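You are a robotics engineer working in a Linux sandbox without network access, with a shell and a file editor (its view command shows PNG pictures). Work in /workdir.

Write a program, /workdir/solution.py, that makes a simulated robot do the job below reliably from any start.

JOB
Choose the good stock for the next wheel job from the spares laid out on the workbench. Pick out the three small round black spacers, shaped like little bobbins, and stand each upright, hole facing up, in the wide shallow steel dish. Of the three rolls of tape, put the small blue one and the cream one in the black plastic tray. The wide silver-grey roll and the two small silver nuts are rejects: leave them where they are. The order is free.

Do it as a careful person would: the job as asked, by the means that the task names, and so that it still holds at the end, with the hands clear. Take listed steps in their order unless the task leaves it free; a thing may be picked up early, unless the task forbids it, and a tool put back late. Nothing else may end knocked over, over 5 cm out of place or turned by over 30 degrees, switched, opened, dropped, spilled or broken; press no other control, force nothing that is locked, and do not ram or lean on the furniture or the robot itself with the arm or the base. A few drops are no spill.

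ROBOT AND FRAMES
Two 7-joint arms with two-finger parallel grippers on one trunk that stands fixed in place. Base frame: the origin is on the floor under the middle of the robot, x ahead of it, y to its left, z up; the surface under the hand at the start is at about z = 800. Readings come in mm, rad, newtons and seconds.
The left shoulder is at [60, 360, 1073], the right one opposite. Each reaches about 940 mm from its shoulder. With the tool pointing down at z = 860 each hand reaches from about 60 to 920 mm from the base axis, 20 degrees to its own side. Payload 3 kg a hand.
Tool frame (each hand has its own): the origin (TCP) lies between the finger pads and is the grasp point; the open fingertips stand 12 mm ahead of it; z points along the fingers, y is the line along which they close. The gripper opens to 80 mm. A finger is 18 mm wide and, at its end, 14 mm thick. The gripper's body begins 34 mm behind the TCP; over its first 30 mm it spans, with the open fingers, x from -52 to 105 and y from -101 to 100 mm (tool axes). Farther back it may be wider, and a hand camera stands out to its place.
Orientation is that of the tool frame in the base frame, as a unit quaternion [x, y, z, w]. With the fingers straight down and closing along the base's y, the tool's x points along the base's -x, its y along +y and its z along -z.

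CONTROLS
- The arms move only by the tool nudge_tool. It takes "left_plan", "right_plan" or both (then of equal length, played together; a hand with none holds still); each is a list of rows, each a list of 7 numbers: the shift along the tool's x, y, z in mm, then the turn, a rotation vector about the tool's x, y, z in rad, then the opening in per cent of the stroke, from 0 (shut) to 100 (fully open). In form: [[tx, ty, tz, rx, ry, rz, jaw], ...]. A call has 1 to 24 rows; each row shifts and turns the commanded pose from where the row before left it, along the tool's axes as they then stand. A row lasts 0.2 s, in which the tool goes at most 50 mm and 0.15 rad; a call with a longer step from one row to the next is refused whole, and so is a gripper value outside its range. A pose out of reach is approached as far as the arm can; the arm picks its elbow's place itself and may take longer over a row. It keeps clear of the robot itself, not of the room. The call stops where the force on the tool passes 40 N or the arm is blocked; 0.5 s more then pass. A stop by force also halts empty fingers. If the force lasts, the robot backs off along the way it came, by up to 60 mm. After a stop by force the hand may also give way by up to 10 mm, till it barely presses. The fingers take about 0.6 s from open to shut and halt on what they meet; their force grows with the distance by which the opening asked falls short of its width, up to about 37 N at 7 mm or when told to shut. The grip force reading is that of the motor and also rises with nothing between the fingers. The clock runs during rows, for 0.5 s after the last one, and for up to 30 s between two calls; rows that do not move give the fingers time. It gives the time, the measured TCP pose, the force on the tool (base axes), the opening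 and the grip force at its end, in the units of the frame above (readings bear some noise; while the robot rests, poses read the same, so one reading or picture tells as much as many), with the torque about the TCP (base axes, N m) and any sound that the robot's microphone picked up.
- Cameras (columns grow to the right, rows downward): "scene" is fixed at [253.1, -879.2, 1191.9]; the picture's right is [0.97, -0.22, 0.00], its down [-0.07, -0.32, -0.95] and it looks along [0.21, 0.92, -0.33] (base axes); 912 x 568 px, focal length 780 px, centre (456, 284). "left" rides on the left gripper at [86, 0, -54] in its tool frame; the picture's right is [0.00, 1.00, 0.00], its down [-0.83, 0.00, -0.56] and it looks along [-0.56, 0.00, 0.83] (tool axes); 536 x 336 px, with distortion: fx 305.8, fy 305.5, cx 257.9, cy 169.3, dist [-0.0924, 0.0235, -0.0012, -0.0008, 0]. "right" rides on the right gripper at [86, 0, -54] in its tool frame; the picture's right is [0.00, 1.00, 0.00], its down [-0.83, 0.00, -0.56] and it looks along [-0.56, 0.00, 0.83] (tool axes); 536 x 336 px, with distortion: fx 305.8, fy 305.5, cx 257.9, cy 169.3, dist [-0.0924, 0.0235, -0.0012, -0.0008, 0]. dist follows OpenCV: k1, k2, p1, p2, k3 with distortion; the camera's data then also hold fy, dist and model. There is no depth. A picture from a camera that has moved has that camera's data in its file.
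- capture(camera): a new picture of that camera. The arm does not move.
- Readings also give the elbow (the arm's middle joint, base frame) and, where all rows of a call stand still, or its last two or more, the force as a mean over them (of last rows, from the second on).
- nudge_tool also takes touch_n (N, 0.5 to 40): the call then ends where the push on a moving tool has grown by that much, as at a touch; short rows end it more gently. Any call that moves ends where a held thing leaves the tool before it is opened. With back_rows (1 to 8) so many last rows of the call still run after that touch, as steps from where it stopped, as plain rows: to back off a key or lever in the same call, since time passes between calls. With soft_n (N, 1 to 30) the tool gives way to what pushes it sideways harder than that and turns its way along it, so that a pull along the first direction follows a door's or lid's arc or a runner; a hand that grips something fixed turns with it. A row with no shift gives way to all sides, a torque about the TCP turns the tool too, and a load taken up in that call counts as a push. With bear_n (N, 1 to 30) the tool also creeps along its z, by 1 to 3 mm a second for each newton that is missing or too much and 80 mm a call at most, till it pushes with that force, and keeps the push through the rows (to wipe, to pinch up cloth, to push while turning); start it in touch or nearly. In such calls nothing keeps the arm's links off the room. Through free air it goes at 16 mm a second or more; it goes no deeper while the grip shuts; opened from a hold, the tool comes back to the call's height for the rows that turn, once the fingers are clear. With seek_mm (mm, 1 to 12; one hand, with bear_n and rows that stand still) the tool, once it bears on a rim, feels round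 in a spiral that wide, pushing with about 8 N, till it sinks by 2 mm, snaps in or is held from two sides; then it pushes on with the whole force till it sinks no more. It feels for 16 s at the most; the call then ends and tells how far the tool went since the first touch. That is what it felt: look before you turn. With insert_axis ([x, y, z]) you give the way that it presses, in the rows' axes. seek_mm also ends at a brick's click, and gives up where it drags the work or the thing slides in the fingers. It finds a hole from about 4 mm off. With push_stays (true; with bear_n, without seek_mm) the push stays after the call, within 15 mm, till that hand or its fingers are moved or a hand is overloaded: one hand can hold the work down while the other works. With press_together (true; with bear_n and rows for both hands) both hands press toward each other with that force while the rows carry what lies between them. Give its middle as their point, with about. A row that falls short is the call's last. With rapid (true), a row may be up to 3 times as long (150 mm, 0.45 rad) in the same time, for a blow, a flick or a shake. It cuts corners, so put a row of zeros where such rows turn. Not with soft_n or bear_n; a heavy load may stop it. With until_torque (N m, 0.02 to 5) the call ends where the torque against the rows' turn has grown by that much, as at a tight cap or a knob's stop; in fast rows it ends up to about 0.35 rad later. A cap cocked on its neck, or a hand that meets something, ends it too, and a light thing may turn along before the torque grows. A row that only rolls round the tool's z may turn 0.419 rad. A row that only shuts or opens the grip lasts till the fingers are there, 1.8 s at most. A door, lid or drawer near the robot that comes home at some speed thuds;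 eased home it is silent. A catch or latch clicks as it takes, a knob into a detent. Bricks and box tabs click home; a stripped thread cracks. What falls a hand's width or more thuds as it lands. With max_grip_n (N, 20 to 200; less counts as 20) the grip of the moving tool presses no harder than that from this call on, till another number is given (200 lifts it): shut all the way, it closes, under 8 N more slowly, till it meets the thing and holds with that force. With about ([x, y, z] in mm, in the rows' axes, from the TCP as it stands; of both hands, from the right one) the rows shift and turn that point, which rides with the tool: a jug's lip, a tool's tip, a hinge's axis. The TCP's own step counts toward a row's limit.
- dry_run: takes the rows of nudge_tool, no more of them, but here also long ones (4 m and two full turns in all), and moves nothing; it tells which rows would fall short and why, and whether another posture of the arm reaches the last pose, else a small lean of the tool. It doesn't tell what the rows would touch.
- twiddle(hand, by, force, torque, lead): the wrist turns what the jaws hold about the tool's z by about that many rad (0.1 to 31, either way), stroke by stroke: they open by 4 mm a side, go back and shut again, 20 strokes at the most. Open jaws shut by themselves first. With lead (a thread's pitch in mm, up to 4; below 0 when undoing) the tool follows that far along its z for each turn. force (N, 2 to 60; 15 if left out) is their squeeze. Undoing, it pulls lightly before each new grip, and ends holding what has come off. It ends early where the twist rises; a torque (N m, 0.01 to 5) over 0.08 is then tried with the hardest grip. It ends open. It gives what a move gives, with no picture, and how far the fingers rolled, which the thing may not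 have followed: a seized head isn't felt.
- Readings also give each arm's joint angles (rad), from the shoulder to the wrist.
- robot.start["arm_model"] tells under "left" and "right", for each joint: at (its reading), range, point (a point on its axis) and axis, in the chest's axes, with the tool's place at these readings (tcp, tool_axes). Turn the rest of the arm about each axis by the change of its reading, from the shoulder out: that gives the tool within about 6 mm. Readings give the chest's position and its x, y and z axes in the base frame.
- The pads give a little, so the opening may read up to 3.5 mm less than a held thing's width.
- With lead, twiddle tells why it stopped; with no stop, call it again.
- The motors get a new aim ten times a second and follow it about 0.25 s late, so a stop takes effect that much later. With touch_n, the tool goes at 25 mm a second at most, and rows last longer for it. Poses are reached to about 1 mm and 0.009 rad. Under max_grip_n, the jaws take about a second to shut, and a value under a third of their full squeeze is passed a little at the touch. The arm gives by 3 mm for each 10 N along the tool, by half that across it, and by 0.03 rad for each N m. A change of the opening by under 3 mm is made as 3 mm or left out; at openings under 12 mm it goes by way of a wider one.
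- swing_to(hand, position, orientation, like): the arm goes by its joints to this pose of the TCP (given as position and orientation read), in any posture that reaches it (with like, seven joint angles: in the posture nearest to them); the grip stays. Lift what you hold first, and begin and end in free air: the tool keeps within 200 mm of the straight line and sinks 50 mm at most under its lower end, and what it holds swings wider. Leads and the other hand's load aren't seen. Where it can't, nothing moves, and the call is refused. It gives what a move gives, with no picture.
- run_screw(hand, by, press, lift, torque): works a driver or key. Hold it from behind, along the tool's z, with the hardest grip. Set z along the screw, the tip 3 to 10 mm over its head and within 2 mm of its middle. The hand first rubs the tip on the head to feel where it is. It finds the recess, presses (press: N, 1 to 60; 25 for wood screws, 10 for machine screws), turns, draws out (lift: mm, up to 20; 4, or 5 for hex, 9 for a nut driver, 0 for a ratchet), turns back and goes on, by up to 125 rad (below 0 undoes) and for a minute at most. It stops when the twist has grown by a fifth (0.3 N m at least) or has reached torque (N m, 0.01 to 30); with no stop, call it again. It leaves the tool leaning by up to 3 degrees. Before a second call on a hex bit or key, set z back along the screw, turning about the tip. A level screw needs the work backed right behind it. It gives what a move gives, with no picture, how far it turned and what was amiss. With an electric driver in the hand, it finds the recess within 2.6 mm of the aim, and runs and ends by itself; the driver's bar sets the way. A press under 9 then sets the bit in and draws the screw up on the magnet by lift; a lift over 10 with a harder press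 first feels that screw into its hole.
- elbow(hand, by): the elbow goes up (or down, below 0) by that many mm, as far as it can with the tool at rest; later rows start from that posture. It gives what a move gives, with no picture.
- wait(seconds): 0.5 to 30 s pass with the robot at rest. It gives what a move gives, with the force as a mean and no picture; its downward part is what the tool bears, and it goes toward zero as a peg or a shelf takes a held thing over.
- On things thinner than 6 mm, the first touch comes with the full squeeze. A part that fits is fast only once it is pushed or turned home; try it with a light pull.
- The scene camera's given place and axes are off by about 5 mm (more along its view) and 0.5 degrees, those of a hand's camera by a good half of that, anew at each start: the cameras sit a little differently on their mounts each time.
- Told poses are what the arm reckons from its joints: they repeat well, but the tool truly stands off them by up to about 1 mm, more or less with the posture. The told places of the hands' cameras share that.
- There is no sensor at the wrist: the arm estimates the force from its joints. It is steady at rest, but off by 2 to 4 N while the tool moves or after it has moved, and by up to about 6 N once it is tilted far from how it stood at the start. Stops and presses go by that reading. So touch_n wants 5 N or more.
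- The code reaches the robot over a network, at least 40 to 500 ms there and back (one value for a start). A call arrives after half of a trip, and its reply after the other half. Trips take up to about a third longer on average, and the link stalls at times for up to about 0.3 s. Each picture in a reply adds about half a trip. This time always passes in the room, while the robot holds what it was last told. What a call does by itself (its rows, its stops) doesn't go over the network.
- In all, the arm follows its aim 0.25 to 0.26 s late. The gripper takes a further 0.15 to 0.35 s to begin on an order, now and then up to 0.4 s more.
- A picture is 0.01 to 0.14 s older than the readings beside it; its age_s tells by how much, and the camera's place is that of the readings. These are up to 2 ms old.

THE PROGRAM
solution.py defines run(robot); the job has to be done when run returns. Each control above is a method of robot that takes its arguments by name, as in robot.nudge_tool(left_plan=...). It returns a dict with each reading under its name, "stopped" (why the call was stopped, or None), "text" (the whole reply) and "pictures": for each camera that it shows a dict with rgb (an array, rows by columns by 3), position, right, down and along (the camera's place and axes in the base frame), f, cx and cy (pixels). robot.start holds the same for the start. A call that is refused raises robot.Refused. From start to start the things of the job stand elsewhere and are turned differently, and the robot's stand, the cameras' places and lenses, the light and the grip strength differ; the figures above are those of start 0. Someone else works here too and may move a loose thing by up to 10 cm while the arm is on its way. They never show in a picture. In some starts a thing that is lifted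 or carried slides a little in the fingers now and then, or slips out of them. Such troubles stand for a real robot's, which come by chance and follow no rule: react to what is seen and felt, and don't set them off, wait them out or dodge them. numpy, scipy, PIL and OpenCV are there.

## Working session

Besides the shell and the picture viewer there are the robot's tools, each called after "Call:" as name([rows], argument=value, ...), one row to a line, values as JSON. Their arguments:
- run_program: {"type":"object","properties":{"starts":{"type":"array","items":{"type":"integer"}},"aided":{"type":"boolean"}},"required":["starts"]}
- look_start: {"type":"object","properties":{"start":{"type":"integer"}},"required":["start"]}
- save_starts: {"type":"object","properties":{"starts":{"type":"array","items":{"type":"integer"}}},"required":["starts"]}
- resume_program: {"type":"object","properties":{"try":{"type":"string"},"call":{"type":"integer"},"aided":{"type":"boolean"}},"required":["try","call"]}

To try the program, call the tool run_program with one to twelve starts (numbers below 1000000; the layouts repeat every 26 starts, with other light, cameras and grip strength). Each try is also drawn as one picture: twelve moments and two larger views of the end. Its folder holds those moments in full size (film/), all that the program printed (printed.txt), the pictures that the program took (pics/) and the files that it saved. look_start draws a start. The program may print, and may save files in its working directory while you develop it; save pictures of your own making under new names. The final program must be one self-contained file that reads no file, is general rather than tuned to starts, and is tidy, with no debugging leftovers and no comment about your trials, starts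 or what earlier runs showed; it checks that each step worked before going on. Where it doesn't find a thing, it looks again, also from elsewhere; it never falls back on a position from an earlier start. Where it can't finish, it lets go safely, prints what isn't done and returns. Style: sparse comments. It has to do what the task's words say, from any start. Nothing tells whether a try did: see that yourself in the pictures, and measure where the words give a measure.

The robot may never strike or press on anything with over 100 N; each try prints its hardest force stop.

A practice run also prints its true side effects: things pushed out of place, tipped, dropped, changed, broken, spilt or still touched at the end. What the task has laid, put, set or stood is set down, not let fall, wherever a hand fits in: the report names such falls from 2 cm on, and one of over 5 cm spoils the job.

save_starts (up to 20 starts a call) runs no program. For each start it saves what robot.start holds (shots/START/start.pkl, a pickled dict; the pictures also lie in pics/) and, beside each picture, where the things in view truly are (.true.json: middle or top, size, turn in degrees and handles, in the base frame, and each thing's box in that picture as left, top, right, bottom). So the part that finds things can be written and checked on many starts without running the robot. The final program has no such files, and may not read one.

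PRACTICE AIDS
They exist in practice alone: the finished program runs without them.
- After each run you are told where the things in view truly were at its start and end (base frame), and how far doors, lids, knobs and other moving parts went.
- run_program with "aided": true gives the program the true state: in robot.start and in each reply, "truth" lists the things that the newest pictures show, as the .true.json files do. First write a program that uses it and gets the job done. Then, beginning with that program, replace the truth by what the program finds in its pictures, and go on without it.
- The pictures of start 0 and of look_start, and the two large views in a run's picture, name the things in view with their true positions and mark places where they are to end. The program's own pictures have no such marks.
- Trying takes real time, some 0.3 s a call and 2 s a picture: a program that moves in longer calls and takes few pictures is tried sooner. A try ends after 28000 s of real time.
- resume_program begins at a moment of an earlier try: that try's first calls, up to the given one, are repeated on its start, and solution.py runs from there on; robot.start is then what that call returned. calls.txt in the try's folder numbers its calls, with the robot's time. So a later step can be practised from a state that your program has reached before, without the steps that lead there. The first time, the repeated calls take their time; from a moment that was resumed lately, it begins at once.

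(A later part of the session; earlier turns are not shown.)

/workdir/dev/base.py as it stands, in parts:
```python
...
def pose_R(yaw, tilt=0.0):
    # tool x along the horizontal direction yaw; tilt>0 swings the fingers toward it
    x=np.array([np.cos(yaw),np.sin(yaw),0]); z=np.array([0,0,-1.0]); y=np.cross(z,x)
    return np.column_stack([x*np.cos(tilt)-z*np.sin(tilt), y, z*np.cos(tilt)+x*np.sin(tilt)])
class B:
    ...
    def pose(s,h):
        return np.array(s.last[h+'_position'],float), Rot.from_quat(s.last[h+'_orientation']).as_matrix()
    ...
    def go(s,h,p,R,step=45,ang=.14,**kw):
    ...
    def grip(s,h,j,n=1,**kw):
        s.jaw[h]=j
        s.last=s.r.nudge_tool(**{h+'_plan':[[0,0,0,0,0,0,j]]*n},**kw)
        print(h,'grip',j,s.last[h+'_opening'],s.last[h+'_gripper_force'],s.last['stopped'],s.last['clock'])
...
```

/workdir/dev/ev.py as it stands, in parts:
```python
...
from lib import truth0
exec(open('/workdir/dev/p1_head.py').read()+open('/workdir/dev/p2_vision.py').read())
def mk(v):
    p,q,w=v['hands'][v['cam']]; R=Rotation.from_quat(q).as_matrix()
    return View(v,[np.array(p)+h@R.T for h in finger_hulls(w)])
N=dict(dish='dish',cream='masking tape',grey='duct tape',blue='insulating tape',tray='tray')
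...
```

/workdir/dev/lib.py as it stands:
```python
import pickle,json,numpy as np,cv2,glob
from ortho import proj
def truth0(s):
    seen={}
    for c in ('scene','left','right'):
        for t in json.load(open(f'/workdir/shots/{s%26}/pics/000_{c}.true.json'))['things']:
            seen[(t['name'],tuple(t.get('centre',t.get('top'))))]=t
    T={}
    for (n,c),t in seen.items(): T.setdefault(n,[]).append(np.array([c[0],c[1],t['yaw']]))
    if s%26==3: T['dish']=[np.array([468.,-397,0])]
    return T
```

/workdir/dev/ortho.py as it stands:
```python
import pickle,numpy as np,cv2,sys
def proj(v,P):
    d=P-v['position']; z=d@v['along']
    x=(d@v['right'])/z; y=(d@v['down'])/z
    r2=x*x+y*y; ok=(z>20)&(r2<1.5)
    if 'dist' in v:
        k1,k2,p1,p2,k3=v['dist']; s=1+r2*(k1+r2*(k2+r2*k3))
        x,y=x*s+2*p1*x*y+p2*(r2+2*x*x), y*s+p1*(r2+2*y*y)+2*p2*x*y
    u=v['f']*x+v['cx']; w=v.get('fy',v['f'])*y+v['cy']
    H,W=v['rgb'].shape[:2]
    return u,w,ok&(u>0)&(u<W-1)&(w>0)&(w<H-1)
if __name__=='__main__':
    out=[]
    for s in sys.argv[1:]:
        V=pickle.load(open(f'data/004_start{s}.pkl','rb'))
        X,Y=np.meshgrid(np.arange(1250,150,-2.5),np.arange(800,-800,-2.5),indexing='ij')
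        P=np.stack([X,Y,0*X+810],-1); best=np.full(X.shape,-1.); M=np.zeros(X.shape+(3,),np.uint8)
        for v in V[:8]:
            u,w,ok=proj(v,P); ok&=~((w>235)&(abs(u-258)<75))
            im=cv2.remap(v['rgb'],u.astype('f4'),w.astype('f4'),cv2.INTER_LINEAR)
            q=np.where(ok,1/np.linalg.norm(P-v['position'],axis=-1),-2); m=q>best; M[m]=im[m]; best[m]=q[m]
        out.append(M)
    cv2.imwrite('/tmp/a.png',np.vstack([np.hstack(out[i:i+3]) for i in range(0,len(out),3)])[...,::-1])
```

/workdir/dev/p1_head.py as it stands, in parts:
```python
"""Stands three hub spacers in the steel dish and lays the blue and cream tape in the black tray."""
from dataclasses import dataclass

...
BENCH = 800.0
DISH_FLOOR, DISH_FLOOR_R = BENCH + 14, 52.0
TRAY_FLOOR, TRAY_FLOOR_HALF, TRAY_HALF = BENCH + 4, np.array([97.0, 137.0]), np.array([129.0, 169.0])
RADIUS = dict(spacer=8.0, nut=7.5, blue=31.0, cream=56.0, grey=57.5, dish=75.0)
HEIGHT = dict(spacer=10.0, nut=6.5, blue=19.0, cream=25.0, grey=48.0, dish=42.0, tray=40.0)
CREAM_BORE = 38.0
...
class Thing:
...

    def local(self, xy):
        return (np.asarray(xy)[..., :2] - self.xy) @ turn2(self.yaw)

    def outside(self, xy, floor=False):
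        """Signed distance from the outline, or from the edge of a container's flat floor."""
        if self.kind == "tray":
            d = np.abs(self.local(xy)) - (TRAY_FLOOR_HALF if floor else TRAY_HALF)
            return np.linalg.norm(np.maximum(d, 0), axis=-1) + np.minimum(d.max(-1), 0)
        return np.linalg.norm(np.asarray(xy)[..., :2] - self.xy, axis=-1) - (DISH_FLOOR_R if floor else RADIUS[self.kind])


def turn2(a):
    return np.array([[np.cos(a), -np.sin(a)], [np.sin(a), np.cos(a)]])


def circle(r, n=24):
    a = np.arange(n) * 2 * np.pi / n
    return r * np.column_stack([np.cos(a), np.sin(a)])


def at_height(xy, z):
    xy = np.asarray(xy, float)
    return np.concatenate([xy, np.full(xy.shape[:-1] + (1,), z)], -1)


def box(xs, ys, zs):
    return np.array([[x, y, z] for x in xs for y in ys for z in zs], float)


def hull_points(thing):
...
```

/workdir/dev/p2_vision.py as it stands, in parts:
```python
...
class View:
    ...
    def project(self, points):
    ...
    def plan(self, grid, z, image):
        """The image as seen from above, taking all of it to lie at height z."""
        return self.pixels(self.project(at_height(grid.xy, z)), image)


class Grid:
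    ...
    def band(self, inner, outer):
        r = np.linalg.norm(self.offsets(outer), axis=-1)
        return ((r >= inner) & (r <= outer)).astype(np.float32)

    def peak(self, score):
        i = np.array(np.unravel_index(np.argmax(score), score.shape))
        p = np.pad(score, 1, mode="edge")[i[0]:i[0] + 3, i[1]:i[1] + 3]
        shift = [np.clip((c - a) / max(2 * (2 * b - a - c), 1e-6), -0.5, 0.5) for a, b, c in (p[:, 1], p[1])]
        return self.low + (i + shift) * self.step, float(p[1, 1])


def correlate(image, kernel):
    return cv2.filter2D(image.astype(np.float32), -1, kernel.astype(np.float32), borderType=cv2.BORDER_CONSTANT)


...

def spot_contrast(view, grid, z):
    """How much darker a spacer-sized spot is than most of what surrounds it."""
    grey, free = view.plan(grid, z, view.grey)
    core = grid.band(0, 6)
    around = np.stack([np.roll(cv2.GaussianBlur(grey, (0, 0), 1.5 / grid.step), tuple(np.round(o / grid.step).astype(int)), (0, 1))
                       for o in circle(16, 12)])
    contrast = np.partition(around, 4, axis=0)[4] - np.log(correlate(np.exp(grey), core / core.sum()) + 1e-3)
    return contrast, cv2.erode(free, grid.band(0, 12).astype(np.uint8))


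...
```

```bash
cd /workdir; python3 - <<'E'
s=open('dev/p2_vision.py').read()
s=s[:s.index('def spot_contrast')]
s+='''def uncovered(view, grid, z, free, things):
    """Takes from the free cells those that lie behind one of the things in this view."""
    for thing in things:
        outline = hull_points(thing)
        fall = (view.origin[2] - z) / (view.origin[2] - outline[:, 2:])
        cells = (view.origin[:2] + (outline[:, :2] - view.origin[:2]) * fall - grid.low) / grid.step
        cv2.fillConvexPoly(free, cv2.convexHull(np.round(cells[:, ::-1]).astype(np.int32)), 0)
    return free


def spot_maps(view, grid, z, things):
    """For each cell: how much darker than its surroundings it is, and how much like a small object."""
    grey, free = view.plan(grid, z, view.grey)
    free[[0, -1]], free[:, [0, -1]] = 0, 0
    free = uncovered(view, grid, z, cv2.erode(free, grid.band(0, 10).astype(np.uint8)), things)
    smooth = cv2.GaussianBlur(grey, (0, 0), 1.2 / grid.step)
    around = np.stack([np.roll(smooth, tuple(np.round(o / grid.step).astype(int)), (0, 1)) for o in circle(15, 12)])
    core = grid.band(0, 6)
    dark = np.partition(around, 3, axis=0)[3] - np.log(correlate(np.exp(grey), core / core.sum()) + 1e-3)
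    lump = np.sqrt(np.maximum(cv2.cornerMinEigenVal(smooth, 2 * int(7 / grid.step) + 1), 0)) * 20 / grid.step
    return np.clip(dark, 0, 1.1), np.clip(lump, 0, 1), free


def peaks(grid, score, least, most):
    score = ndimage.gaussian_filter(score, 2 / grid.step)
    for _ in range(most):
        xy, value = grid.peak(score)
        if value < least:
            return
        yield xy, value
        score[np.linalg.norm(grid.xy - xy, axis=-1) < 14] = 0


def find_small(views, grid, things, foot=BENCH):
    """Black spots (likely spacers, darkest first) and other small lumps that stay put from view to view."""
    darks, lumps, seen = 0, 0, 0
    slack = grid.band(0, 4.5 if len(views) > 1 else 0).astype(np.uint8)
    for view in views:
        dark, lump, free = spot_maps(view, grid, foot + 5, things)
        darks, lumps, seen = darks + cv2.dilate(dark * free, slack) * free, lumps + lump * free, seen + free
    seen = np.maximum(seen, min(len(views), 1.5))
    spacers = [Thing("spacer", xy, foot, score=v) for xy, v in peaks(grid, darks / seen, 0.45, 10)]
    for thing in things:
        lumps[thing.outside(grid.xy) < 8] = 0
    return spacers, [Thing("nut", xy, foot, score=v) for xy, v in peaks(grid, lumps / seen, 0.12, 30)]


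def fit_outline(view, thing):
    """The thing shifted to where its silhouette best parts dark from light."""
    hull = cv2.convexHull(view.project(hull_points(thing)))[:, 0]
    loop = np.vstack([hull, hull[:1]])
    run = np.r_[0, np.cumsum(np.linalg.norm(np.diff(loop, axis=0), axis=1))]
    at = np.linspace(0, run[-1], 48, endpoint=False)
    outline = np.column_stack([np.interp(at, run, loop[:, i]) for i in (0, 1)])
    normal = (np.roll(outline, -1, 0) - np.roll(outline, 1, 0)) @ turn2(np.pi / 2)
    normal *= np.sign((normal * (outline - outline.mean(0))).sum()) / np.linalg.norm(normal, axis=1, keepdims=True)
    grid = Grid.around(thing.xy, 6, 0.4)
    middle = thing.foot + 6
    shifts = (view.project(at_height(grid.xy, middle)) - view.project(at_height(thing.xy, middle))).reshape(-1, 1, 2)
    step = 0
    for pixels in (1.0, 2.5):
        (outer, free), (inner, _) = (view.pixels(outline + shifts + s * pixels * normal, view.grey) for s in (1, -1))
        step = step + (np.tanh((outer - inner) / 0.6) * free).mean(1) / 2
    xy, value = grid.peak(step.reshape(grid.xy.shape[:2]))
    return Thing(thing.kind, xy, thing.foot, thing.yaw, value, thing.lying)


def fit_spacer(view, spot):
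    """The spacer at a dark spot of a close view from above, standing or lying on its side."""
    standing = fit_outline(view, Thing("spacer", spot.xy, spot.foot))
    lying = max((fit_outline(view, Thing("spacer", spot.xy, spot.foot, yaw, lying=True))
                 for yaw in np.arange(0, np.pi, np.pi / 18)), key=lambda t: t.score)
    return lying if lying.score > 1.08 * standing.score else standing
'''
open('dev/p2_vision.py','w').write(s)
E
cat > dev/ev3.py <<'E'
from ev import *
for s in range(12):
    V=[mk(v) for v in pickle.load(open(f'/workdir/data/004_start{s}.pkl','rb'))[:8]]; T=truth0(s)
    th=[Thing(k,T[N[k]][0][:2],yaw=np.radians(T[N[k]][0][2])) for k in N]
    sp,nu=find_small(V,Grid((150,-800),(1050,700),2),th)
    def lab(p):
        for n,c in (('hub spacer','S'),('spare eight mm nut','N')):
            d=min(np.linalg.norm(p.xy-q[:2]) for q in T[n])
            if d<10: return f'{c}{d:.0f}:{p.score:.2f}'
        return f'({p.xy[0]:.0f},{p.xy[1]:.0f}):{p.score:.2f}'
    print(s,' '.join(map(lab,sp[:7])),'||',len(nu),' '.join(f'#{i}'+lab(p) for i,p in enumerate(nu) if lab(p)[0]=='N'),round(nu[-1].score,2))
V=pickle.load(open('/workdir/data/003_start0.pkl','rb'))
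for v in V:
    if v['tag'] in('spacer','placed'):
        w=mk(v); c,f=(np.array([398.,-112]),BENCH) if v['tag']=='spacer' else (np.array([517.,-343]),DISH_FLOOR)
        sp,_=find_small([w],Grid.around(c,45,1),[],f)
        print(v['tag'],v['hands']['right'][0],[((p.xy-c).round(1),round(p.score,2)) for p in sp],end=' ')
        if sp: t=fit_spacer(w,sp[0]); print((t.xy-c).round(1),round(t.score,2),t.lying,end='')
        print()
E
python3 dev/ev3.py
```

```text
0 S4:1.10 S3:1.10 S4:1.10 (340,-469):0.76 (338,-446):0.76 (892,-761):0.73 (939,-784):0.70 || 30 #3N3:1.00 #11N2:1.00 0.92
1 S3:1.10 S3:1.10 S3:1.10 (457,21):0.63 (600,-90):0.59 (579,107):0.53 (516,-27):0.52 || 30 #3N2:1.00 #4N4:1.00 0.78
2 S3:1.10 S3:1.10 S3:1.10 N6:0.60 (597,-74):0.58 (511,103):0.54 (631,-164):0.53 || 30 #3N4:1.00 #4N4:1.00 0.83
3 S0:1.10 S1:1.10 S1:1.10 (680,-758):0.89 (260,446):0.77 (335,456):0.72 (284,164):0.71 || 30 #5N2:1.00 #9N1:1.00 0.95
4 S3:1.10 S4:1.10 S4:1.10 (505,99):0.75 (1022,585):0.64 (485,131):0.63 (748,-404):0.59 || 30 #4N5:1.00 #5N4:1.00 0.79
5 S3:1.10 S1:1.10 S1:1.10 N2:0.71 N3:0.71 (448,95):0.64 (893,-137):0.56 || 30 #3N3:1.00 #4N2:1.00 0.71
6 S4:1.10 S5:1.10 S4:1.10 (590,-81):0.55 N7:0.54 (437,23):0.54 (465,222):0.50 || 30 #3N7:1.00 #4N6:1.00 0.77
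7 S3:1.10 S1:1.10 S2:1.10 (580,-66):0.60 N2:0.58 (761,-418):0.56 (444,109):0.56 || 30 #3N3:1.00 #4N2:1.00 0.77
8 S2:1.10 S3:1.10 S1:1.08 N3:0.77 (368,18):0.74 (471,57):0.72 N2:0.66 || 30 #3N3:1.00 #4N1:1.00 0.86
9 S4:1.10 S4:1.10 S3:1.10 N4:0.65 (543,135):0.56 N3:0.55 (835,-157):0.53 || 30 #3N5:1.00 #5N6:1.00 0.85
10 S3:1.10 S4:1.07 S2:1.03 (549,-63):0.50 (518,-18):0.49 (593,-155):0.49 N3:0.48 || 30 #3N2:1.00 #4N2:1.00 0.72
11 S3:1.10 S5:1.10 S5:1.10 (871,145):0.57 (740,-409):0.57 (801,-71):0.56 (467,239):0.46 || 30 #3N4:1.00 #4N2:1.00 0.7
spacer [398.1, -112.4, 950.6] [(array([-1.2,  0.9]), 1.09)] [-2.5  0.7] 0.89 False
spacer [397.8, -112.2, 899.6] [(array([-1. ,  0.4]), 1.09)] [-2.   0.4] 0.92 False
spacer [398.0, -111.8, 860.5] [(array([0.6, 0.4]), 1.08)] [-1.6  0.2] 0.93 False
spacer [397.9, -112.1, 828.8] [(array([4.4, 0.5]), 1.08)] [0.7 0.2] 0.88 False
spacer [398.5, -112.2, 814.9] [(array([ 7.1, -0.1]), 1.05), (array([-7.4, -0.7]), 0.48)] [1.4 0.1] 0.7 False
placed [517.2, -343.0, 828.9] [] 
placed [516.5, -343.0, 900.0] [(array([ 0.4, -0.2]), 1.09), (array([-14.4,   0.7]), 0.48)] [-2.1 -0.3] 0.73 False
placed [477.9, -343.2, 979.9] [(array([ 0.4, -0.8]), 1.02)] [-2.3  0.9] 0.81 False
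```

```bash
cd /workdir; sed -i 's|0)) \* 20 / grid.step|0)) * 4 / grid.step|' dev/p2_vision.py; sed -i "s/round(nu\[-1\].score,2))/[round(p.score,2) for p in nu if lab(p)[0]=='('][:12:2])/; s/print(s,' '.join(map(lab,sp\[:7\])),/print(s,/" dev/ev3.py; python3 dev/ev3.py | head -12
```

```text
0 || 30 #11N2:0.57 #14N3:0.47 [0.77, 0.65, 0.61, 0.59, 0.53, 0.47]
1 || 30 #3N2:0.70 #4N3:0.68 [0.49, 0.45, 0.39, 0.34, 0.34, 0.32]
2 || 30 #3N4:0.51 #5N4:0.51 [0.51, 0.46, 0.42, 0.34, 0.33, 0.32]
3 || 30 #5N3:0.65 #20N2:0.47 [0.77, 0.62, 0.6, 0.57, 0.53, 0.52]
4 || 30 #4N4:0.71 #7N4:0.62 [0.77, 0.64, 0.51, 0.45, 0.4, 0.35]
5 || 30 #6N0:0.53 #7N3:0.52 [0.71, 0.58, 0.38, 0.34, 0.32, 0.31]
6 || 30 #4N5:0.62 #6N5:0.46 [0.5, 0.37, 0.34, 0.33, 0.31, 0.3]
7 || 30 #4N2:0.62 #6N1:0.56 [0.58, 0.47, 0.45, 0.4, 0.37, 0.33]
8 || 30 #4N2:0.72 #7N1:0.55 [0.74, 0.58, 0.47, 0.39, 0.36, 0.34]
9 || 30 #3N6:0.59 #4N7:0.59 [0.57, 0.47, 0.43, 0.38, 0.37, 0.34]
10 || 30 #3N2:0.49 #4N2:0.41 [0.4, 0.36, 0.36, 0.32, 0.3, 0.26]
11 || 30 #7N2:0.50 #9N3:0.41 [0.63, 0.58, 0.47, 0.38, 0.36, 0.33]
```

```bash
cd /workdir; sed -i 's|peaks(grid, lumps / seen, 0.12, 30)|peaks(grid, lumps / seen, 0.3, 60)|' dev/p2_vision.py
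cat > dev/p3_plan.py <<'E'

# ---------------------------------------------------------------- planning
# A pose is (x, y, z, yaw, tilt): the tool's x heads along yaw, the fingers close along a level line,
# and a positive tilt swings them toward the camera's side.

SHOULDER = dict(left=np.array([60.0, 360.0, 1073.0]), right=np.array([60.0, -360.0, 1073.0]))
ARM_LENGTH, WRIST_BACK, WRIST_ASIDE = 719.0, 207.0, 88.0
TWISTS = dict(right=np.radians(np.arange(-90, 181, 15)), left=-np.radians(np.arange(-90, 181, 15)))
TILTS = np.radians([0, 10, 20, 28, 35])
STROKE = 80.0
WIDTH = dict(spacer=16.0, blue=62.0, cream=18.0)
OPEN_TO_PICK = dict(spacer=34.0, blue=80.0, cream=46.0)
OPEN_TO_LEAVE = dict(spacer=26.0, blue=73.0, cream=32.0)
BODY = np.vstack([box((-20, 0, 20), np.linspace(-101, 101, 21), (-34,)), box((-31, 31), np.linspace(-101, 101, 5), (-100,)),
                  box((-53, -40), (-17, 0, 17), (-42,)), box((76, 96), (-15, 15), (-46,)), box((109,), (-15, 15), (-66,))])


def frame(yaw, tilt):
    yaw, tilt = np.broadcast_arrays(yaw, tilt)
    c, s, ct, st = np.cos(yaw), np.sin(yaw), np.cos(tilt), np.sin(tilt)
    return np.stack([np.stack([c * ct, s * ct, st], -1), np.stack([s, -c, 0 * s], -1),
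                     np.stack([c * st, s * st, -ct], -1)], -1)


def plain_yaw(hand, xy):
    """The yaw at which the wrist is untwisted, with the camera on the shoulder's side."""
    d = np.asarray(xy)[..., :2] - SHOULDER[hand][:2]
    return np.arctan2(d[..., 1], d[..., 0]) + np.pi


def spare_reach(hand, pose):
    axis = frame(pose[..., 3], pose[..., 4])[..., 2]
    wrist = pose[..., :3] - WRIST_BACK * axis - SHOULDER[hand]
    along = (wrist * axis).sum(-1)
    across = np.linalg.norm(wrist - along[..., None] * axis, axis=-1)
    return ARM_LENGTH - np.hypot(along, across - WRIST_ASIDE)


def hand_points(opening):
    w = opening / 2
    fingers = [np.vstack([box((-9, 0, 9), (s * w, s * (w + 7), s * (w + 14)), (12,)), box((-10, 0, 10), (s * (w + 15),), (-5,)),
                          box((-11, 0, 11), (s * w, s * (w + 26)), (-22,))]) for s in (-1, 1)]
    return np.vstack(fingers + [BODY])


def clearance(points, thing):
    """How far points stay from a thing; height counts double, as it is better known."""
    above = points[..., 2] - thing.foot - HEIGHT[thing.kind] - (6 if thing.lying else 0)
    aside = thing.outside(points)
    if thing.kind in ("dish", "tray"):
        flare = np.clip(15 + above / 2, 0, 15)
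        aside = np.maximum(aside, flare - thing.outside(points, floor=True))
    return np.maximum(aside, 2 * above).min(-1)


def tip_depth(tilt):
    return 12 * np.cos(tilt) + 9 * np.abs(np.sin(tilt))


def grip_height(kind, tilt):
    """Height of the grasp point over the foot of the thing held; a tilted hand takes the rolls higher up."""
    return tip_depth(tilt) + dict(spacer=1.8, blue=3.5 + 6 * tilt, cream=5 + 9 * tilt)[kind]


def offset(kind, side):
    """The thing's middle along the tool's y: the cream roll is too wide for the jaws and is taken by its wall."""
    return side * (RADIUS["cream"] + CREAM_BORE) / 2 if kind == "cream" else 0.0


def grip_poses(hand, kind, spots, foot, tilt, side, twists):
    """The poses [spot, twist] that hold a thing of this kind on each spot."""
    spots = np.asarray(spots, float).reshape(-1, 1, 2)
    yaw = plain_yaw(hand, spots) + twists
    xy = spots - offset(kind, side) * frame(yaw, 0)[..., :2, 1]
    return np.concatenate([at_height(xy, foot + grip_height(kind, tilt)), at_height(yaw[..., None], tilt)], -1)


def pose_cost(hand, poses, opening, things):
    """Infinite out of reach or in collision, and growing as either comes near."""
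    reach = spare_reach(hand, poses)
    cost = np.where(reach > 7, (np.maximum(45 - reach, 0) / 16) ** 2, np.inf)
    ok = np.isfinite(cost)
    usable = poses[ok]
    points = usable[:, None, :3] + hand_points(opening) @ frame(usable[:, 3], usable[:, 4]).transpose(0, 2, 1)
    for thing in things:
        if ok.any() and thing.outside(usable).min() < 125:
            gap = clearance(points, thing)
            doubtful = thing.kind == "nut"
            cost[ok] += np.where((gap > 2) | doubtful, (np.maximum(14 - gap, 0) / 5) ** 2, np.inf)
    return cost


@dataclass
class Plan:
    cost: float
    hand: str
    side: int
    pick: np.ndarray
    place: np.ndarray


def place_costs(hand, kind, site, tilt, side, things):
    poses = grip_poses(hand, kind, site.spots, site.foot, tilt, side, TWISTS[hand])
    cost = pose_cost(hand, poses, OPEN_TO_LEAVE[kind], things) + site.costs[:, None]
    return poses, cost + 0.15 * np.abs(TWISTS[hand])


def plan_transfers(thing, site, things, hands=("left", "right")):
    """Ways to take the thing to the site with one hand and one tilt, best first."""
    others = [t for t in things if t is not thing]
    plans = []
    for hand in hands:
        twists = TWISTS[hand]
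        for tilt in TILTS:
            for side in (1, -1) if thing.kind == "cream" else (1,):
                picks = grip_poses(hand, thing.kind, thing.xy, thing.foot, tilt, side, twists)[0]
                pick_cost = pose_cost(hand, picks, OPEN_TO_PICK[thing.kind], others) + 0.15 * np.abs(twists)
                if not np.isfinite(pick_cost).any():
                    continue
                places, place_cost = place_costs(hand, thing.kind, site, tilt, side, others)
                spot = place_cost.argmin(0)
                total = pick_cost[:, None] + place_cost.min(0) + 0.3 * np.abs(twists[:, None] - twists) + 8 * tilt ** 2
                for i in np.argsort(total.min(1))[:2]:
                    j = total[i].argmin()
                    plans.append(Plan(total[i, j], hand, side, picks[i], places[spot[j], j]))
    return sorted((p for p in plans if np.isfinite(p.cost)), key=lambda p: p.cost)


@dataclass
class Site:
    """Spots where a thing may be set down, each with a cost."""
    spots: np.ndarray
    costs: np.ndarray
    foot: float
    holder: Thing = None


def free_spots(kind, holder, things):
    """Spots on a container's floor with room for the thing, and what each costs for being cramped."""
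    step, wall, apart = (6, 8, 12) if holder.kind == "dish" else (10, 6, 5)
    spots = Grid(-TRAY_HALF, TRAY_HALF, step).xy.reshape(-1, 2) @ turn2(holder.yaw).T + holder.xy
    room = -holder.outside(spots, floor=True) - RADIUS[kind] - wall
    for thing in things:
        if thing.foot > BENCH:
            room = np.minimum(room, thing.outside(spots) - RADIUS[kind] - apart)
    return spots[room > 0], (np.maximum(14 - room[room > 0], 0) / 9) ** 2


def container_site(kind, holder, things, later):
    """Spots in a container; those that leave little room within reach for the later things cost more."""
    spots, costs = free_spots(kind, holder, things)
    distance = lambda xy: np.min([np.linalg.norm(xy - s[:2], axis=-1) for s in SHOULDER.values()], 0)
    if later:
        others, base = free_spots(later[0], holder, things)
        base = base + (np.maximum(distance(others) - 820, 0) / 18) ** 2
        need = RADIUS[kind] + RADIUS[later[0]] + (22 if kind == "spacer" else 8)
        crowd = lambda a: (np.maximum(need + 8 - np.linalg.norm(a[:, None] - others, axis=-1), 0) / 5) ** 2
        left = base + crowd(spots)
        for _ in later if len(others) else ():
            costs = costs + left.min(1)
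            left = left + crowd(others[left.argmin(1)])
    return Site(spots, costs, DISH_FLOOR if holder.kind == "dish" else TRAY_FLOOR, holder)


def bench_site(thing, things, landmarks):
    """Free spots of the bench that lie between the things found on it, best where both hands reach."""
    spots = Grid((350, -300), (760, 301), 25).xy.reshape(-1, 2)
    outline = cv2.convexHull(np.float32(landmarks))
    inside = np.array([cv2.pointPolygonTest(outline, tuple(map(float, p)), True) for p in spots])
    room = np.min([t.outside(spots) for t in things if t is not thing], 0) - RADIUS[thing.kind]
    farthest = np.max([np.linalg.norm(spots - s[:2], axis=1) for s in SHOULDER.values()], 0)
    ok = (inside > 20) & (room > 12)
    costs = (np.maximum(50 - room, 0) / 15) ** 2 + (np.maximum(farthest - 700, 0) / 30) ** 2
    costs += np.linalg.norm(spots - thing.xy, axis=1) / 300
    return Site(spots[ok], costs[ok], BENCH)
E
cat > dev/evp.py <<'E'
import sys,time
sys.path.insert(0,'/workdir/dev')
from lib import truth0
exec(''.join(open(f'/workdir/dev/{f}.py').read() for f in ('p1_head','p2_vision','p3_plan')))
N={'dish':'dish','cream':'masking tape','grey':'duct tape','blue':'insulating tape','tray':'tray','spacer':'hub spacer','nut':'spare eight mm nut'}
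for s in range(13):
    T=truth0(s); th=[Thing(k,p[:2],yaw=np.radians(p[2]) if k=='tray' else 0) for k in N for p in T[N[k]]]
    g=lambda k:[t for t in th if t.kind==k]
    lm=[t.xy for t in th]; out=[];t0=time.time()
    todo=g('spacer')+g('cream')+g('blue')
    for i,t in enumerate(todo):
        holder=g('dish' if t.kind=='spacer' else 'tray')[0]
        later=[u.kind for u in todo[i+1:] if (u.kind=='spacer')==(t.kind=='spacer')]
        for k in range(2):
            site=container_site(t.kind,holder,th,later)
            P=plan_transfers(t,site,th) if len(site.spots) else []
            rel=not P or (P[0].cost>12 and k==0 and spare_reach(P[0].hand,P[0].pick)<30)
            if rel: site=bench_site(t,th,lm); P=plan_transfers(t,site,th)
            p=P[0]; t.xy=p.place[:2]+offset(t.kind,p.side)*frame(p.place[3],0)[:2,1]; t.foot=site.foot
            tw=lambda q:np.degrees(q[3]-plain_yaw(p.hand,q)).round()
            out.append(f"{t.kind[0]}{'*' if rel else ''}:{p.hand[0]} c{p.cost:.0f} t{np.degrees(p.pick[4]):.0f} {tw(p.pick):.0f}>{tw(p.place):.0f} r{spare_reach(p.hand,p.place):.0f}")
            if not rel: break
    print(s,' | '.join(out),f'{time.time()-t0:.1f}s')
E
python3 dev/evp.py
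```

```text
0 s:r c2 t10 75>75 r333 | s:r c1 t0 15>15 r369 | s:r c1 t0 -45>-45 r333 | c:l c0 t0 -7>-4 r45 | b:l c0 t0 45>45 r90 1.1s
1 s:r c28 t20 180>180 r24 | s:r c20 t28 120>165 r15 | s:r c15 t35 165>165 r10 | c:l c0 t0 -10>-12 r47 | b:l c5 t35 -180>-165 r41 0.4s
2 s:r c8 t35 45>180 r36 | s:r c4 t20 90>150 r40 | s:r c10 t20 135>135 r21 | c:l c0 t0 6>4 r119 | b:l c2 t20 -150>-150 r126 0.8s
3 s:l c5 t20 -180>-180 r30 | s:r c2 t10 165>165 r404 | s:r c1 t0 -15>45 r408 | c:l c0 t0 -6>-4 r46 | b:l c0 t0 0>0 r43 0.8s
4 s:r c4 t10 30>165 r49 | s:r c3 t20 150>150 r37 | s:r c12 t20 105>105 r19 | c:l c0 t0 9>5 r238 | b:l c0 t0 0>0 r186 1.1sTraceback (most recent call last):
  File "/workdir/dev/evp.py", line 19, in <module>
    p=P[0]; t.xy=p.place[:2]+offset(t.kind,p.side)*frame(p.place[3],0)[:2,1]; t.foot=site.foot
      ~^^^
IndexError: list index out of range
```

```bash
cd /workdir; sed -i 's/^            p=P\[0\]; t.xy/            if not P: out.append(f"FAIL {t.kind} {t.xy} {k} {len(container_site(t.kind,holder,th,later).spots)} {len(site.spots)}"); break\n            p=P[0]; t.xy/' dev/evp.py; python3 dev/evp.py | tail -8
```

```text
5 s:r c3 t10 150>150 r81 | s:r c2 t10 135>135 r43 | FAIL spacer [ 882. -131.] 0 21 159 | c:l c0 t0 8>4 r128 | b:l c1 t0 -30>-30 r39 0.9s
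6 s:r c23 t35 180>180 r11 | s:r c12 t28 150>165 r31 | s:r c19 t28 60>150 r24 | c:l c0 t0 5>4 r59 | b:l c1 t10 -180>-180 r49 0.4s
7 s:r c2 t0 -15>-15 r113 | s:r c2 t10 120>120 r161 | s:r c3 t20 135>60 r106 | c:l c0 t0 6>4 r111 | b:r c7 t28 180>180 r13 1.0s
8 s:r c10 t35 15>180 r33 | s:r c5 t20 165>165 r39 | s:r c13 t20 135>135 r21 | c:l c0 t0 -9>-12 r47 | b:l c1 t10 -135>-135 r47 0.4s
9 s:r c5 t10 180>180 r41 | s:r c4 t28 150>150 r36 | s:r c10 t20 165>165 r45 | c:l c0 t0 7>4 r47 | b:l c0 t0 0>0 r153 0.6s
10 s:r c2 t0 -15>-15 r97 | s:r c1 t0 30>30 r134 | s:r c2 t0 -75>-75 r121 | c:l c0 t0 7>4 r90 | b:l c0 t0 30>30 r162 1.3s
11 s:r c17 t35 180>180 r22 | s*:l c4 t28 -180>-180 r197 | s:r c9 t20 165>165 r24 | s*:r c2 t20 135>135 r190 | s*:l c0 t0 0>0 r121 | c:l c0 t0 7>4 r53 | b:l c0 t0 0>0 r134 2.3s
12 s:r c7 t28 135>180 r27 | s:r c6 t28 180>150 r52 | s:r c16 t20 150>120 r14 | c:l c12 t35 -156>-153 r14 | b*:r c1 t0 0>0 r271 | b*:l c0 t0 0>0 r238 0.8s
```

```bash
cd /workdir; cat dev/base.py > solution.py; cat >> solution.py <<'E'
import builtins
def run(robot):
    global print
    b=B(robot); P=builtins.print; print=lambda *a,**k:None
    T=robot.start['truth']
    g=lambda n:[t for t in T if t['name']==n][0]
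    def touch(h,xy,z0,R,z1,tag):
        b.go(h,[*xy,z0],R)
        b.go(h,[*xy,z1],R,step=3,touch_n=5)
        P(tag,b.last[h+'_position'],b.last[h+'_force'],bool(b.last['stopped']))
        b.go(h,[*xy,z0],R)
    h='right'; d=np.array(g('dish')['top'][:2]); D=pose_R(np.pi)
    b.grip(h,0); b.go(h,[*d,900],D)
    for r in (48,52,56,60): touch(h,d+[r,0],858,D,820,f'dish r{r}+9')
    b.go(h,[*d,900],D)
    h='left'; t=g('tray'); c=np.array(t['top'][:2]); a=np.radians(t['yaw']); u=np.array([np.cos(a),np.sin(a)]); v=np.array([u[1],-u[0]])
    b.grip(h,0); R=pose_R(a); b.go(h,[*(c+u*80),900],R)
    for r in (86,92,98,104,116): touch(h,c+u*r,858,R,810,f'tray x{r}+9')
    for r in (121,127,133): touch(h,c+u*50-v*r,858,R,810,f'tray y{r}+14')
    b.go(h,[*(c+u*50-v*r),950],R); b.go(h,[400,500,1100],D)
    h='right'; k=np.array(g('duct tape')['centre'][:2])
    b.go(h,[450,-50,950],D)
    for tl in (0,20,30):
        R=pose_R(np.pi,np.radians(tl))
        b.go(h,[k[0]-10,k[1]-100,900],R)
        touch(h,k+[-25*(tl>0),-100],850,R,813+(3 if tl else 0),f'body tilt{tl}')
        b.go(h,[k[0]-10,k[1]-100,900],R)
    for tl in (20,30):
        R=pose_R(1.5*np.pi,np.radians(tl))
        b.go(h,[k[0],k[1]-110,900],R)
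        touch(h,k+[0,-110],865,R,817,f'box tilt{tl}')
        b.go(h,[k[0],k[1]-110,900],R)
E
```

```text
(no output)
```

Call:
run_program(starts=[0], aided=true)

```text
start 0: the program ran to its end; ended at 117 s after 69 calls; force stops 0; side effects: none; picture: runs/005_start0/film.png
truly, at the start (base frame, mm): hub spacer middle [339.0, 227.0, 805.0], turned -152.0 degrees; dish top [517.0, -343.0, 814.0], turned -75.0 degrees; hub spacer middle [542.0, -36.0, 805.0], turned -107.0 degrees; hub spacer middle [398.0, -112.0, 805.0], turned -127.0 degrees; insulating tape middle [557.0, 55.0, 809.0], turned 65.0 degrees; tray top [809.0, 244.0, 804.0], turned 167.0 degrees; masking tape middle [428.0, 289.0, 812.0], turned -170.0 degrees; duct tape middle [415.0, 128.0, 824.0], turned 104.0 degrees; spare eight mm nut middle [598.0, 319.0, 803.0], turned 116.0 degrees; spare eight mm nut middle [509.0, -83.0, 803.0], turned -176.0 degrees; parts dish middle [517.0, -343.0, 821.0], turned -75.0 degrees; parts tray middle [809.0, 244.0, 820.0], turned 167.0 degrees
truly, at the end (base frame, mm): hub spacer middle [339.0, 227.0, 805.0], turned -152.0 degrees; dish top [518.0, -343.0, 814.0], turned -75.0 degrees; hub spacer middle [542.0, -36.0, 805.0], turned -107.0 degrees; hub spacer middle [398.0, -112.0, 805.0], turned -127.0 degrees; insulating tape middle [557.0, 55.0, 809.0], turned 65.0 degrees; tray top [797.0, 238.0, 804.0], turned 168.0 degrees; masking tape middle [428.0, 289.0, 812.0], turned -170.0 degrees; duct tape middle [416.0, 130.0, 824.0], turned 104.0 degrees; spare eight mm nut middle [598.0, 319.0, 803.0], turned 116.0 degrees; spare eight mm nut middle [509.0, -83.0, 803.0], turned -176.0 degrees; parts dish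 middle [518.0, -343.0, 821.0], turned -75.0 degrees; parts tray middle [797.0, 238.0, 820.0], turned 168.0 degrees
dish r48+9 [565.2, -343.2, 826.4] [0.7, -1.7, 2.2] True
dish r52+9 [568.5, -342.8, 828.9] [-0.1, -1.2, 1.8] True
dish r56+9 [572.1, -343.1, 838.9] [0.2, -1.5, 2.8] True
dish r60+9 [576.8, -342.5, 851.7] [-1.6, -1.5, 1.0] True
tray x86+9 [726.2, 263.6, 817.1] [-0.6, 2.1, 0.5] True
tray x92+9 [719.2, 264.5, 816.8] [0.6, 2.6, -0.5] True
tray x98+9 [713.6, 265.2, 816.8] [1.1, 1.7, 0.7] True
tray x104+9 [707.6, 267.5, 836.4] [0.1, -0.6, 1.0] True
tray x116+9 [696.8, 270.4, 852.9] [-0.6, 1.7, 0.8] True
tray y121+14 [733.6, 136.5, 816.9] [-0.9, 1.6, 3.4] True
tray y127+14 [732.3, 132.8, 817.0] [-0.8, 0.2, 1.5] True
tray y133+14 [728.9, 125.7, 816.8] [-0.7, 3.0, 1.3] True
body tilt0 [414.6, 27.9, 813.8] [0.2, -2.9, 4.6] False
body tilt20 [390.6, 27.6, 820.8] [-1.4, -0.9, 2.5] True
body tilt30 [390.3, 27.9, 825.0] [-1.0, -0.7, 3.0] True
box tilt20 [415.7, 18.3, 823.2] [0.4, -2.6, 2.2] True
box tilt30 [415.5, 18.3, 835.3] [0.2, -1.0, 4.3] True
```

```bash
cd /workdir; sed -i 's/DISH_FLOOR, DISH_FLOOR_R = BENCH + 14, 52.0/DISH_FLOOR, DISH_FLOOR_R = BENCH + 14, 60.0/; s/np.array(\[97.0, 137.0\])/np.array([102.0, 142.0])/; s/^from dataclasses import dataclass/from dataclasses import dataclass, replace/' dev/p1_head.py
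cat > dev/p3_plan.py <<'E'

# ---------------------------------------------------------------- planning
# A pose is (x, y, z, yaw, tilt): the tool's x heads along yaw, the fingers close along a level line,
# and a positive tilt swings them toward the camera's side.

SHOULDER = dict(left=np.array([60.0, 360.0, 1073.0]), right=np.array([60.0, -360.0, 1073.0]))
ARM_LENGTH, WRIST_BACK, WRIST_ASIDE = 719.0, 207.0, 88.0
TWISTS = dict(right=np.radians(np.arange(-90, 191, 10)), left=-np.radians(np.arange(-90, 191, 10)))
TILTS = np.radians([0, 8, 15, 20, 25, 30, 35])
STROKE = 80.0
WIDTH = dict(spacer=16.0, blue=62.0, cream=18.0)
OPEN_TO_PICK = dict(spacer=32.0, blue=80.0, cream=46.0)
OPEN_TO_LEAVE = dict(spacer=23.0, blue=72.0, cream=30.0)
BODY = np.vstack([box((-15, 0, 15), np.linspace(-101, 101, 21), (-34,)), box((-22, 22), np.linspace(-101, 101, 11), (-42,)),
                  box((-32, 32), np.linspace(-101, 101, 5), (-100,)), box((-52, -40), (-17, 0, 17), (-44.5,)),
                  box((76, 96), (-15, 15), (-46,)), box((109,), (-15, 15), (-66,))])


def frame(yaw, tilt):
    yaw, tilt = np.broadcast_arrays(yaw, tilt)
    c, s, ct, st = np.cos(yaw), np.sin(yaw), np.cos(tilt), np.sin(tilt)
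    return np.stack([np.stack([c * ct, s * ct, st], -1), np.stack([s, -c, 0 * s], -1),
                     np.stack([c * st, s * st, -ct], -1)], -1)


def plain_yaw(hand, xy):
    """The yaw at which the wrist is untwisted, with the camera on the shoulder's side."""
    d = np.asarray(xy)[..., :2] - SHOULDER[hand][:2]
    return np.arctan2(d[..., 1], d[..., 0]) + np.pi


def spare_reach(hand, pose):
    axis = frame(pose[..., 3], pose[..., 4])[..., 2]
    wrist = pose[..., :3] - WRIST_BACK * axis - SHOULDER[hand]
    along = (wrist * axis).sum(-1)
    across = np.linalg.norm(wrist - along[..., None] * axis, axis=-1)
    return ARM_LENGTH - np.hypot(along, across - WRIST_ASIDE)


def hand_points(opening):
    w = opening / 2
    fingers = [np.vstack([box((-9, 0, 9), (s * w, s * (w + 7), s * (w + 14)), (12,)),
                          box((-10, 0, 10), (s * w, s * (w + 15)), (3, -5)),
                          box((-11, 0, 11), (s * w, s * (w + 26)), (-22,))]) for s in (-1, 1)]
    return np.vstack(fingers + [BODY])


def clearance(points, thing):
    """How far points stay from a thing; height counts threefold, as it is better known."""
    above = points[..., 2] - thing.top
    aside = thing.outside(points)
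    if thing.kind in ("dish", "tray"):
        flare = np.clip(11 + 0.4 * above, 0, 11)
        aside = np.maximum(aside, flare - thing.outside(points, floor=True))
    return np.maximum(aside, 3 * above).min(-1)


def pose_cost(hand, poses, opening, things):
    """Infinite out of reach or in collision, and growing as either comes near."""
    reach = spare_reach(hand, poses)
    ok = reach > 6
    cost = np.where(ok, (np.maximum(35 - reach, 0) / 13) ** 2, np.inf)
    usable = poses[ok]
    points = usable[:, None, :3] + hand_points(opening) @ frame(usable[:, 3], usable[:, 4]).transpose(0, 2, 1)
    for thing in things:
        if ok.any() and thing.outside(usable).min() < 125:
            gap = clearance(points, thing)
            cost[ok] += np.where((gap > 2) | (thing.kind == "nut"), (np.maximum(12 - gap, 0) / 4) ** 2, np.inf)
    return cost


@dataclass
class Grip:
    hand: str
    kind: str
    tilt: float
    side: int = 0
    rise: float = 0.0

    @property
    def height(self):
        """Of the grasp point over the thing's foot; a tilted hand takes the rolls higher up."""
        tips = dict(spacer=1.8, blue=3.5 + 5 * self.tilt, cream=5 + 8 * self.tilt)[self.kind] + self.rise
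        return tips + 12 * np.cos(self.tilt) + 9 * abs(np.sin(self.tilt))

    def aside(self, yaw):
        """From the grasp point to the thing's middle: the cream roll is wider than the jaws and is held by its wall."""
        return self.side * (RADIUS["cream"] + CREAM_BORE) / 2 * frame(yaw, 0)[..., :2, 1]

    def poses(self, spots, foot, twists):
        """The poses [spot, twist] that hold the thing on each spot."""
        spots = np.reshape(spots, (-1, 1, 2))
        yaw = plain_yaw(self.hand, spots) + twists
        return np.concatenate([at_height(spots - self.aside(yaw), foot + self.height), at_height(yaw[..., None], self.tilt)], -1)

    def options(self, site, opening, things):
        twists = TWISTS[self.hand]
        poses = self.poses(site.spots, site.foot, twists)
        return poses, pose_cost(self.hand, poses, opening, things) + site.costs[:, None] + 0.15 * np.abs(twists)

    @property
    def cost(self):
        return 8 * self.tilt ** 2 + self.rise


def grips(kind, hands=("left", "right")):
    return [Grip(hand, kind, tilt, side, rise) for hand in hands for tilt in TILTS
            for side in ((1, -1) if kind == "cream" else (0,)) for rise in ((0, 1.5) if kind == "spacer" else (0,))]


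@dataclass
class Site:
    """Spots where a thing may stand, each with a cost."""
    spots: np.ndarray
    costs: np.ndarray
    foot: float
    holder: Thing = None


def site_of(thing):
    return Site(thing.xy[None], np.zeros(1), thing.foot)


@dataclass
class Plan:
    cost: float
    grip: Grip
    pick: np.ndarray
    place: np.ndarray


def plan_transfers(thing, site, things, choices=None):
    """Ways to take the thing to the site with one hand at one tilt, best first."""
    others = [t for t in things if t is not thing]
    plans = []
    for grip in choices or grips(thing.kind):
        (picks,), (pick_cost,) = grip.options(site_of(thing), OPEN_TO_PICK[thing.kind], others)
        if not len(site.spots) or not np.isfinite(pick_cost).any():
            continue
        places, place_cost = grip.options(site, OPEN_TO_LEAVE[thing.kind], others)
        twists = TWISTS[grip.hand]
        total = pick_cost[:, None] + place_cost.min(0) + 0.3 * np.abs(twists[:, None] - twists) + grip.cost
        i, j = np.unravel_index(total.argmin(), total.shape)
        plans.append(Plan(total[i, j], grip, picks[i], places[place_cost[:, j].argmin(), j]))
    return sorted((p for p in plans if np.isfinite(p.cost)), key=lambda p: p.cost)


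def free_spots(kind, holder, things):
    """Spots on a container's floor with room for the thing; cramped ones cost more."""
    step, wall, apart = (4, 14, 10) if holder.kind == "dish" else (8, 5, 4)
    cells = Grid(-TRAY_HALF // step * step, TRAY_HALF, step).xy.reshape(-1, 2)
    spots = holder.xy + cells @ turn2(holder.yaw).T
    room = -holder.outside(spots, floor=True) - RADIUS[kind] - wall
    for thing in things:
        if thing.foot > BENCH:
            room = np.minimum(room, thing.outside(spots) - RADIUS[kind] - apart)
    costs = (np.maximum(12 - room, 0) / 7) ** 2 * (holder.kind == "tray")
    return Site(spots[room > 0], costs[room > 0], DISH_FLOOR if holder.kind == "dish" else TRAY_FLOOR, holder)


def dish_site(dish, things):
    """Three slots in a triangle, drawn in toward the shoulder as the dish lies farther off."""
    site = free_spots("spacer", dish, things)
    away = min((dish.xy - s[:2] for s in SHOULDER.values()), key=np.linalg.norm)
    far = np.clip((np.linalg.norm(away) - 790) / 70, 0, 1)
    slots = (1 - far) * np.array([[-26, 0], [12, 23], [12, -23]]) + far * np.array([[-35, 0], [-10, 20], [-10, -20]])
    slots = dish.xy + slots @ turn2(np.arctan2(away[1], away[0])).T
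    site.costs = (np.linalg.norm(site.spots[:, None] - slots, axis=-1).min(1) / 3) ** 1.5
    return site


def tray_site(kind, tray, things, later=None):
    """Spots in the tray, each charged with the best that it leaves for the later roll."""
    site = free_spots(kind, tray, things)
    rest = later and free_spots(later, tray, things)
    if rest and len(rest.spots):
        base = np.min([g.options(rest, OPEN_TO_LEAVE[later], [tray])[1].min(1) + g.cost for g in grips(later)], 0)
        gap = np.linalg.norm(site.spots[:, None] - rest.spots, axis=-1) - RADIUS[kind] - RADIUS[later]
        crowding = np.where(gap > 8, (np.maximum(20 - gap, 0) / 7) ** 2, np.inf)
        site.costs = site.costs + np.minimum((base + crowding).min(1), 40)
    return site


def bench_site(thing, things, landmarks):
    """Free spots of the bench that lie between the things found on it, best where both hands reach."""
    spots = Grid((350, -300), (760, 301), 25).xy.reshape(-1, 2)
    outline = cv2.convexHull(np.float32(landmarks))
    inside = np.array([cv2.pointPolygonTest(outline, tuple(map(float, p)), True) for p in spots])
    room = np.min([t.outside(spots) for t in things if t is not thing], 0) - RADIUS[thing.kind]
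    farthest = np.max([np.linalg.norm(spots - s[:2], axis=1) for s in SHOULDER.values()], 0)
    ok = (inside > 20) & (room > 12)
    costs = (np.maximum(50 - room, 0) / 15) ** 2 + (np.maximum(farthest - 700, 0) / 30) ** 2
    costs += np.linalg.norm(spots - thing.xy, axis=1) / 300
    return Site(spots[ok], costs[ok], BENCH)
E
python3 - <<'E'
s=open('/workdir/dev/p1_head.py').read()
s=s.replace('''    def local(self, xy):''','''    @property
    def top(self):
        return self.foot + (2 * RADIUS[self.kind] if self.lying else HEIGHT[self.kind])

    def local(self, xy):''')
open('/workdir/dev/p1_head.py','w').write(s)
E
cat > dev/evp.py <<'E'
import sys,time
sys.path.insert(0,'/workdir/dev')
from lib import truth0
exec(''.join(open(f'/workdir/dev/{f}.py').read() for f in ('p1_head','p2_vision','p3_plan')))
N={'dish':'dish','cream':'masking tape','grey':'duct tape','blue':'insulating tape','tray':'tray','spacer':'hub spacer','nut':'spare eight mm nut'}
for s in map(int,sys.argv[1:]) if sys.argv[1:] else range(13):
    T=truth0(s); th=[Thing(k,p[:2],yaw=np.radians(p[2]) if k=='tray' else 0) for k in N for p in T[N[k]]]
    g=lambda k:[t for t in th if t.kind==k]
    lm=[t.xy for t in th]; out=[];t0=time.time()
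    for t in g('spacer')+g('blue')+g('cream'):
        for k in range(2):
            site=dish_site(g('dish')[0],th) if t.kind=='spacer' else tray_site(t.kind,g('tray')[0],th,'cream' if t.kind=='blue' else None)
            P=plan_transfers(t,site,th); rel=not P
            if rel: site=bench_site(t,th,lm); P=plan_transfers(t,site,th)
            if not P: out.append(f"FAIL {t.kind} {t.xy}"); break
            p=P[0]; G=p.grip; t.xy=p.place[:2]+G.aside(p.place[3]); t.foot=site.foot
            tw=lambda q:np.degrees(q[3]-plain_yaw(G.hand,q)).round()
            out.append(f"{t.kind[0]}{'*' if rel else ''}:{G.hand[0]} c{p.cost:.0f} t{np.degrees(G.tilt):.0f}{'+' if G.rise else ''} {tw(p.pick):.0f}>{tw(p.place):.0f} r{spare_reach(G.hand,p.place):.0f}")
            if not rel: break
    print(s,' | '.join(out),f'{time.time()-t0:.1f}s')
E
python3 dev/evp.py
```

```text
0 s:r c0 t0 40>40 r334 | s:r c1 t0 0>0 r372 | s:r c1 t0 -40>-40 r336 | b:l c0 t0 0>0 r36 | c:l c0 t0 3>6 r80 13.9s
1 s:r c3 t20 180>180 r27 | s:r c6 t25 180>180 r14 | s:r c8 t25 180>180 r15 | b:l c4 t30 -180>-180 r39 | c:l c0 t0 5>4 r58 3.5s
2 s:r c2 t15 180>180 r44 | s:r c2 t20 160>170 r31 | s:r c4 t20 180>180 r32 | b:l c1 t15 -150>-150 r197 | c:l c0 t0 6>4 r92 9.1s
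3 s:l c3 t25 -170>-170 r34 | s:r c2 t8 160>140 r404 | s:r c1 t0 -10>30 r380 | b:l c0 t0 0>0 r35 | c:l c0 t0 -6>-4 r36 9.5s
4 s:r c2 t0 30>10 r24 | s:r c2 t15 150>150 r33 | s:r c2 t15 170>170 r39 | b:l c0 t0 0>0 r268 | c:l c0 t0 9>5 r234 12.2s
5 s:r c1 t8 140>140 r40 | s:r c0 t0 0>0 r57 | s:r c8 t20+ 180>180 r83 | b:l c0 t0 -10>-10 r161 | c:l c0 t0 8>4 r56 9.3s
6 s:r c2 t20 180>180 r31 | s:r c5 t25 150>180 r19 | s:r c7 t25 80>180 r19 | b:l c1 t8 -170>-170 r71 | c:l c0 t0 5>4 r38 4.5s
7 s:r c0 t0 30>30 r121 | s:r c1 t8 110>110 r129 | s:r c2 t15 140>170 r204 | b:r c3 t25 170>170 r32 | c:l c0 t0 6>4 r103 13.6s
8 s:r c2 t15 0>180 r42 | s:r c3 t20 160>180 r28 | s:r c3 t20 180>180 r28 | b:l c0 t0 0>0 r36 | c:l c0 t0 6>4 r39 5.9s
9 s:r c2 t8 180>180 r40 | s:r c2 t15 180>180 r28 | s:r c3 t15 180>180 r30 | b:l c0 t0 0>0 r49 | c:l c0 t0 -7>-4 r47 8.5s
10 s:r c0 t0 -30>-30 r105 | s:r c0 t0 40>40 r104 | s:r c1 t0 -20>-10 r141 | b:l c0 t0 30>30 r61 | c:l c0 t0 7>4 r140 19.2s
11 s:r c2 t15 180>180 r29 | s*:l c4 t25 -180>-180 r192 | s:r c3 t25 180>180 r27 | s:r c5 t25 180>180 r28 | b:l c0 t0 0>0 r37 | c:l c0 t0 7>4 r135 11.0s
12 s:r c2 t15 130>170 r47 | s:r c3 t25 180>180 r44 | s:r c3 t25 140>140 r25 | b*:r c1 t0 0>0 r271 | b:l c14 t20 -150>-150 r26 | c:l c9 t35 -184>-187 r9 2.9s
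```

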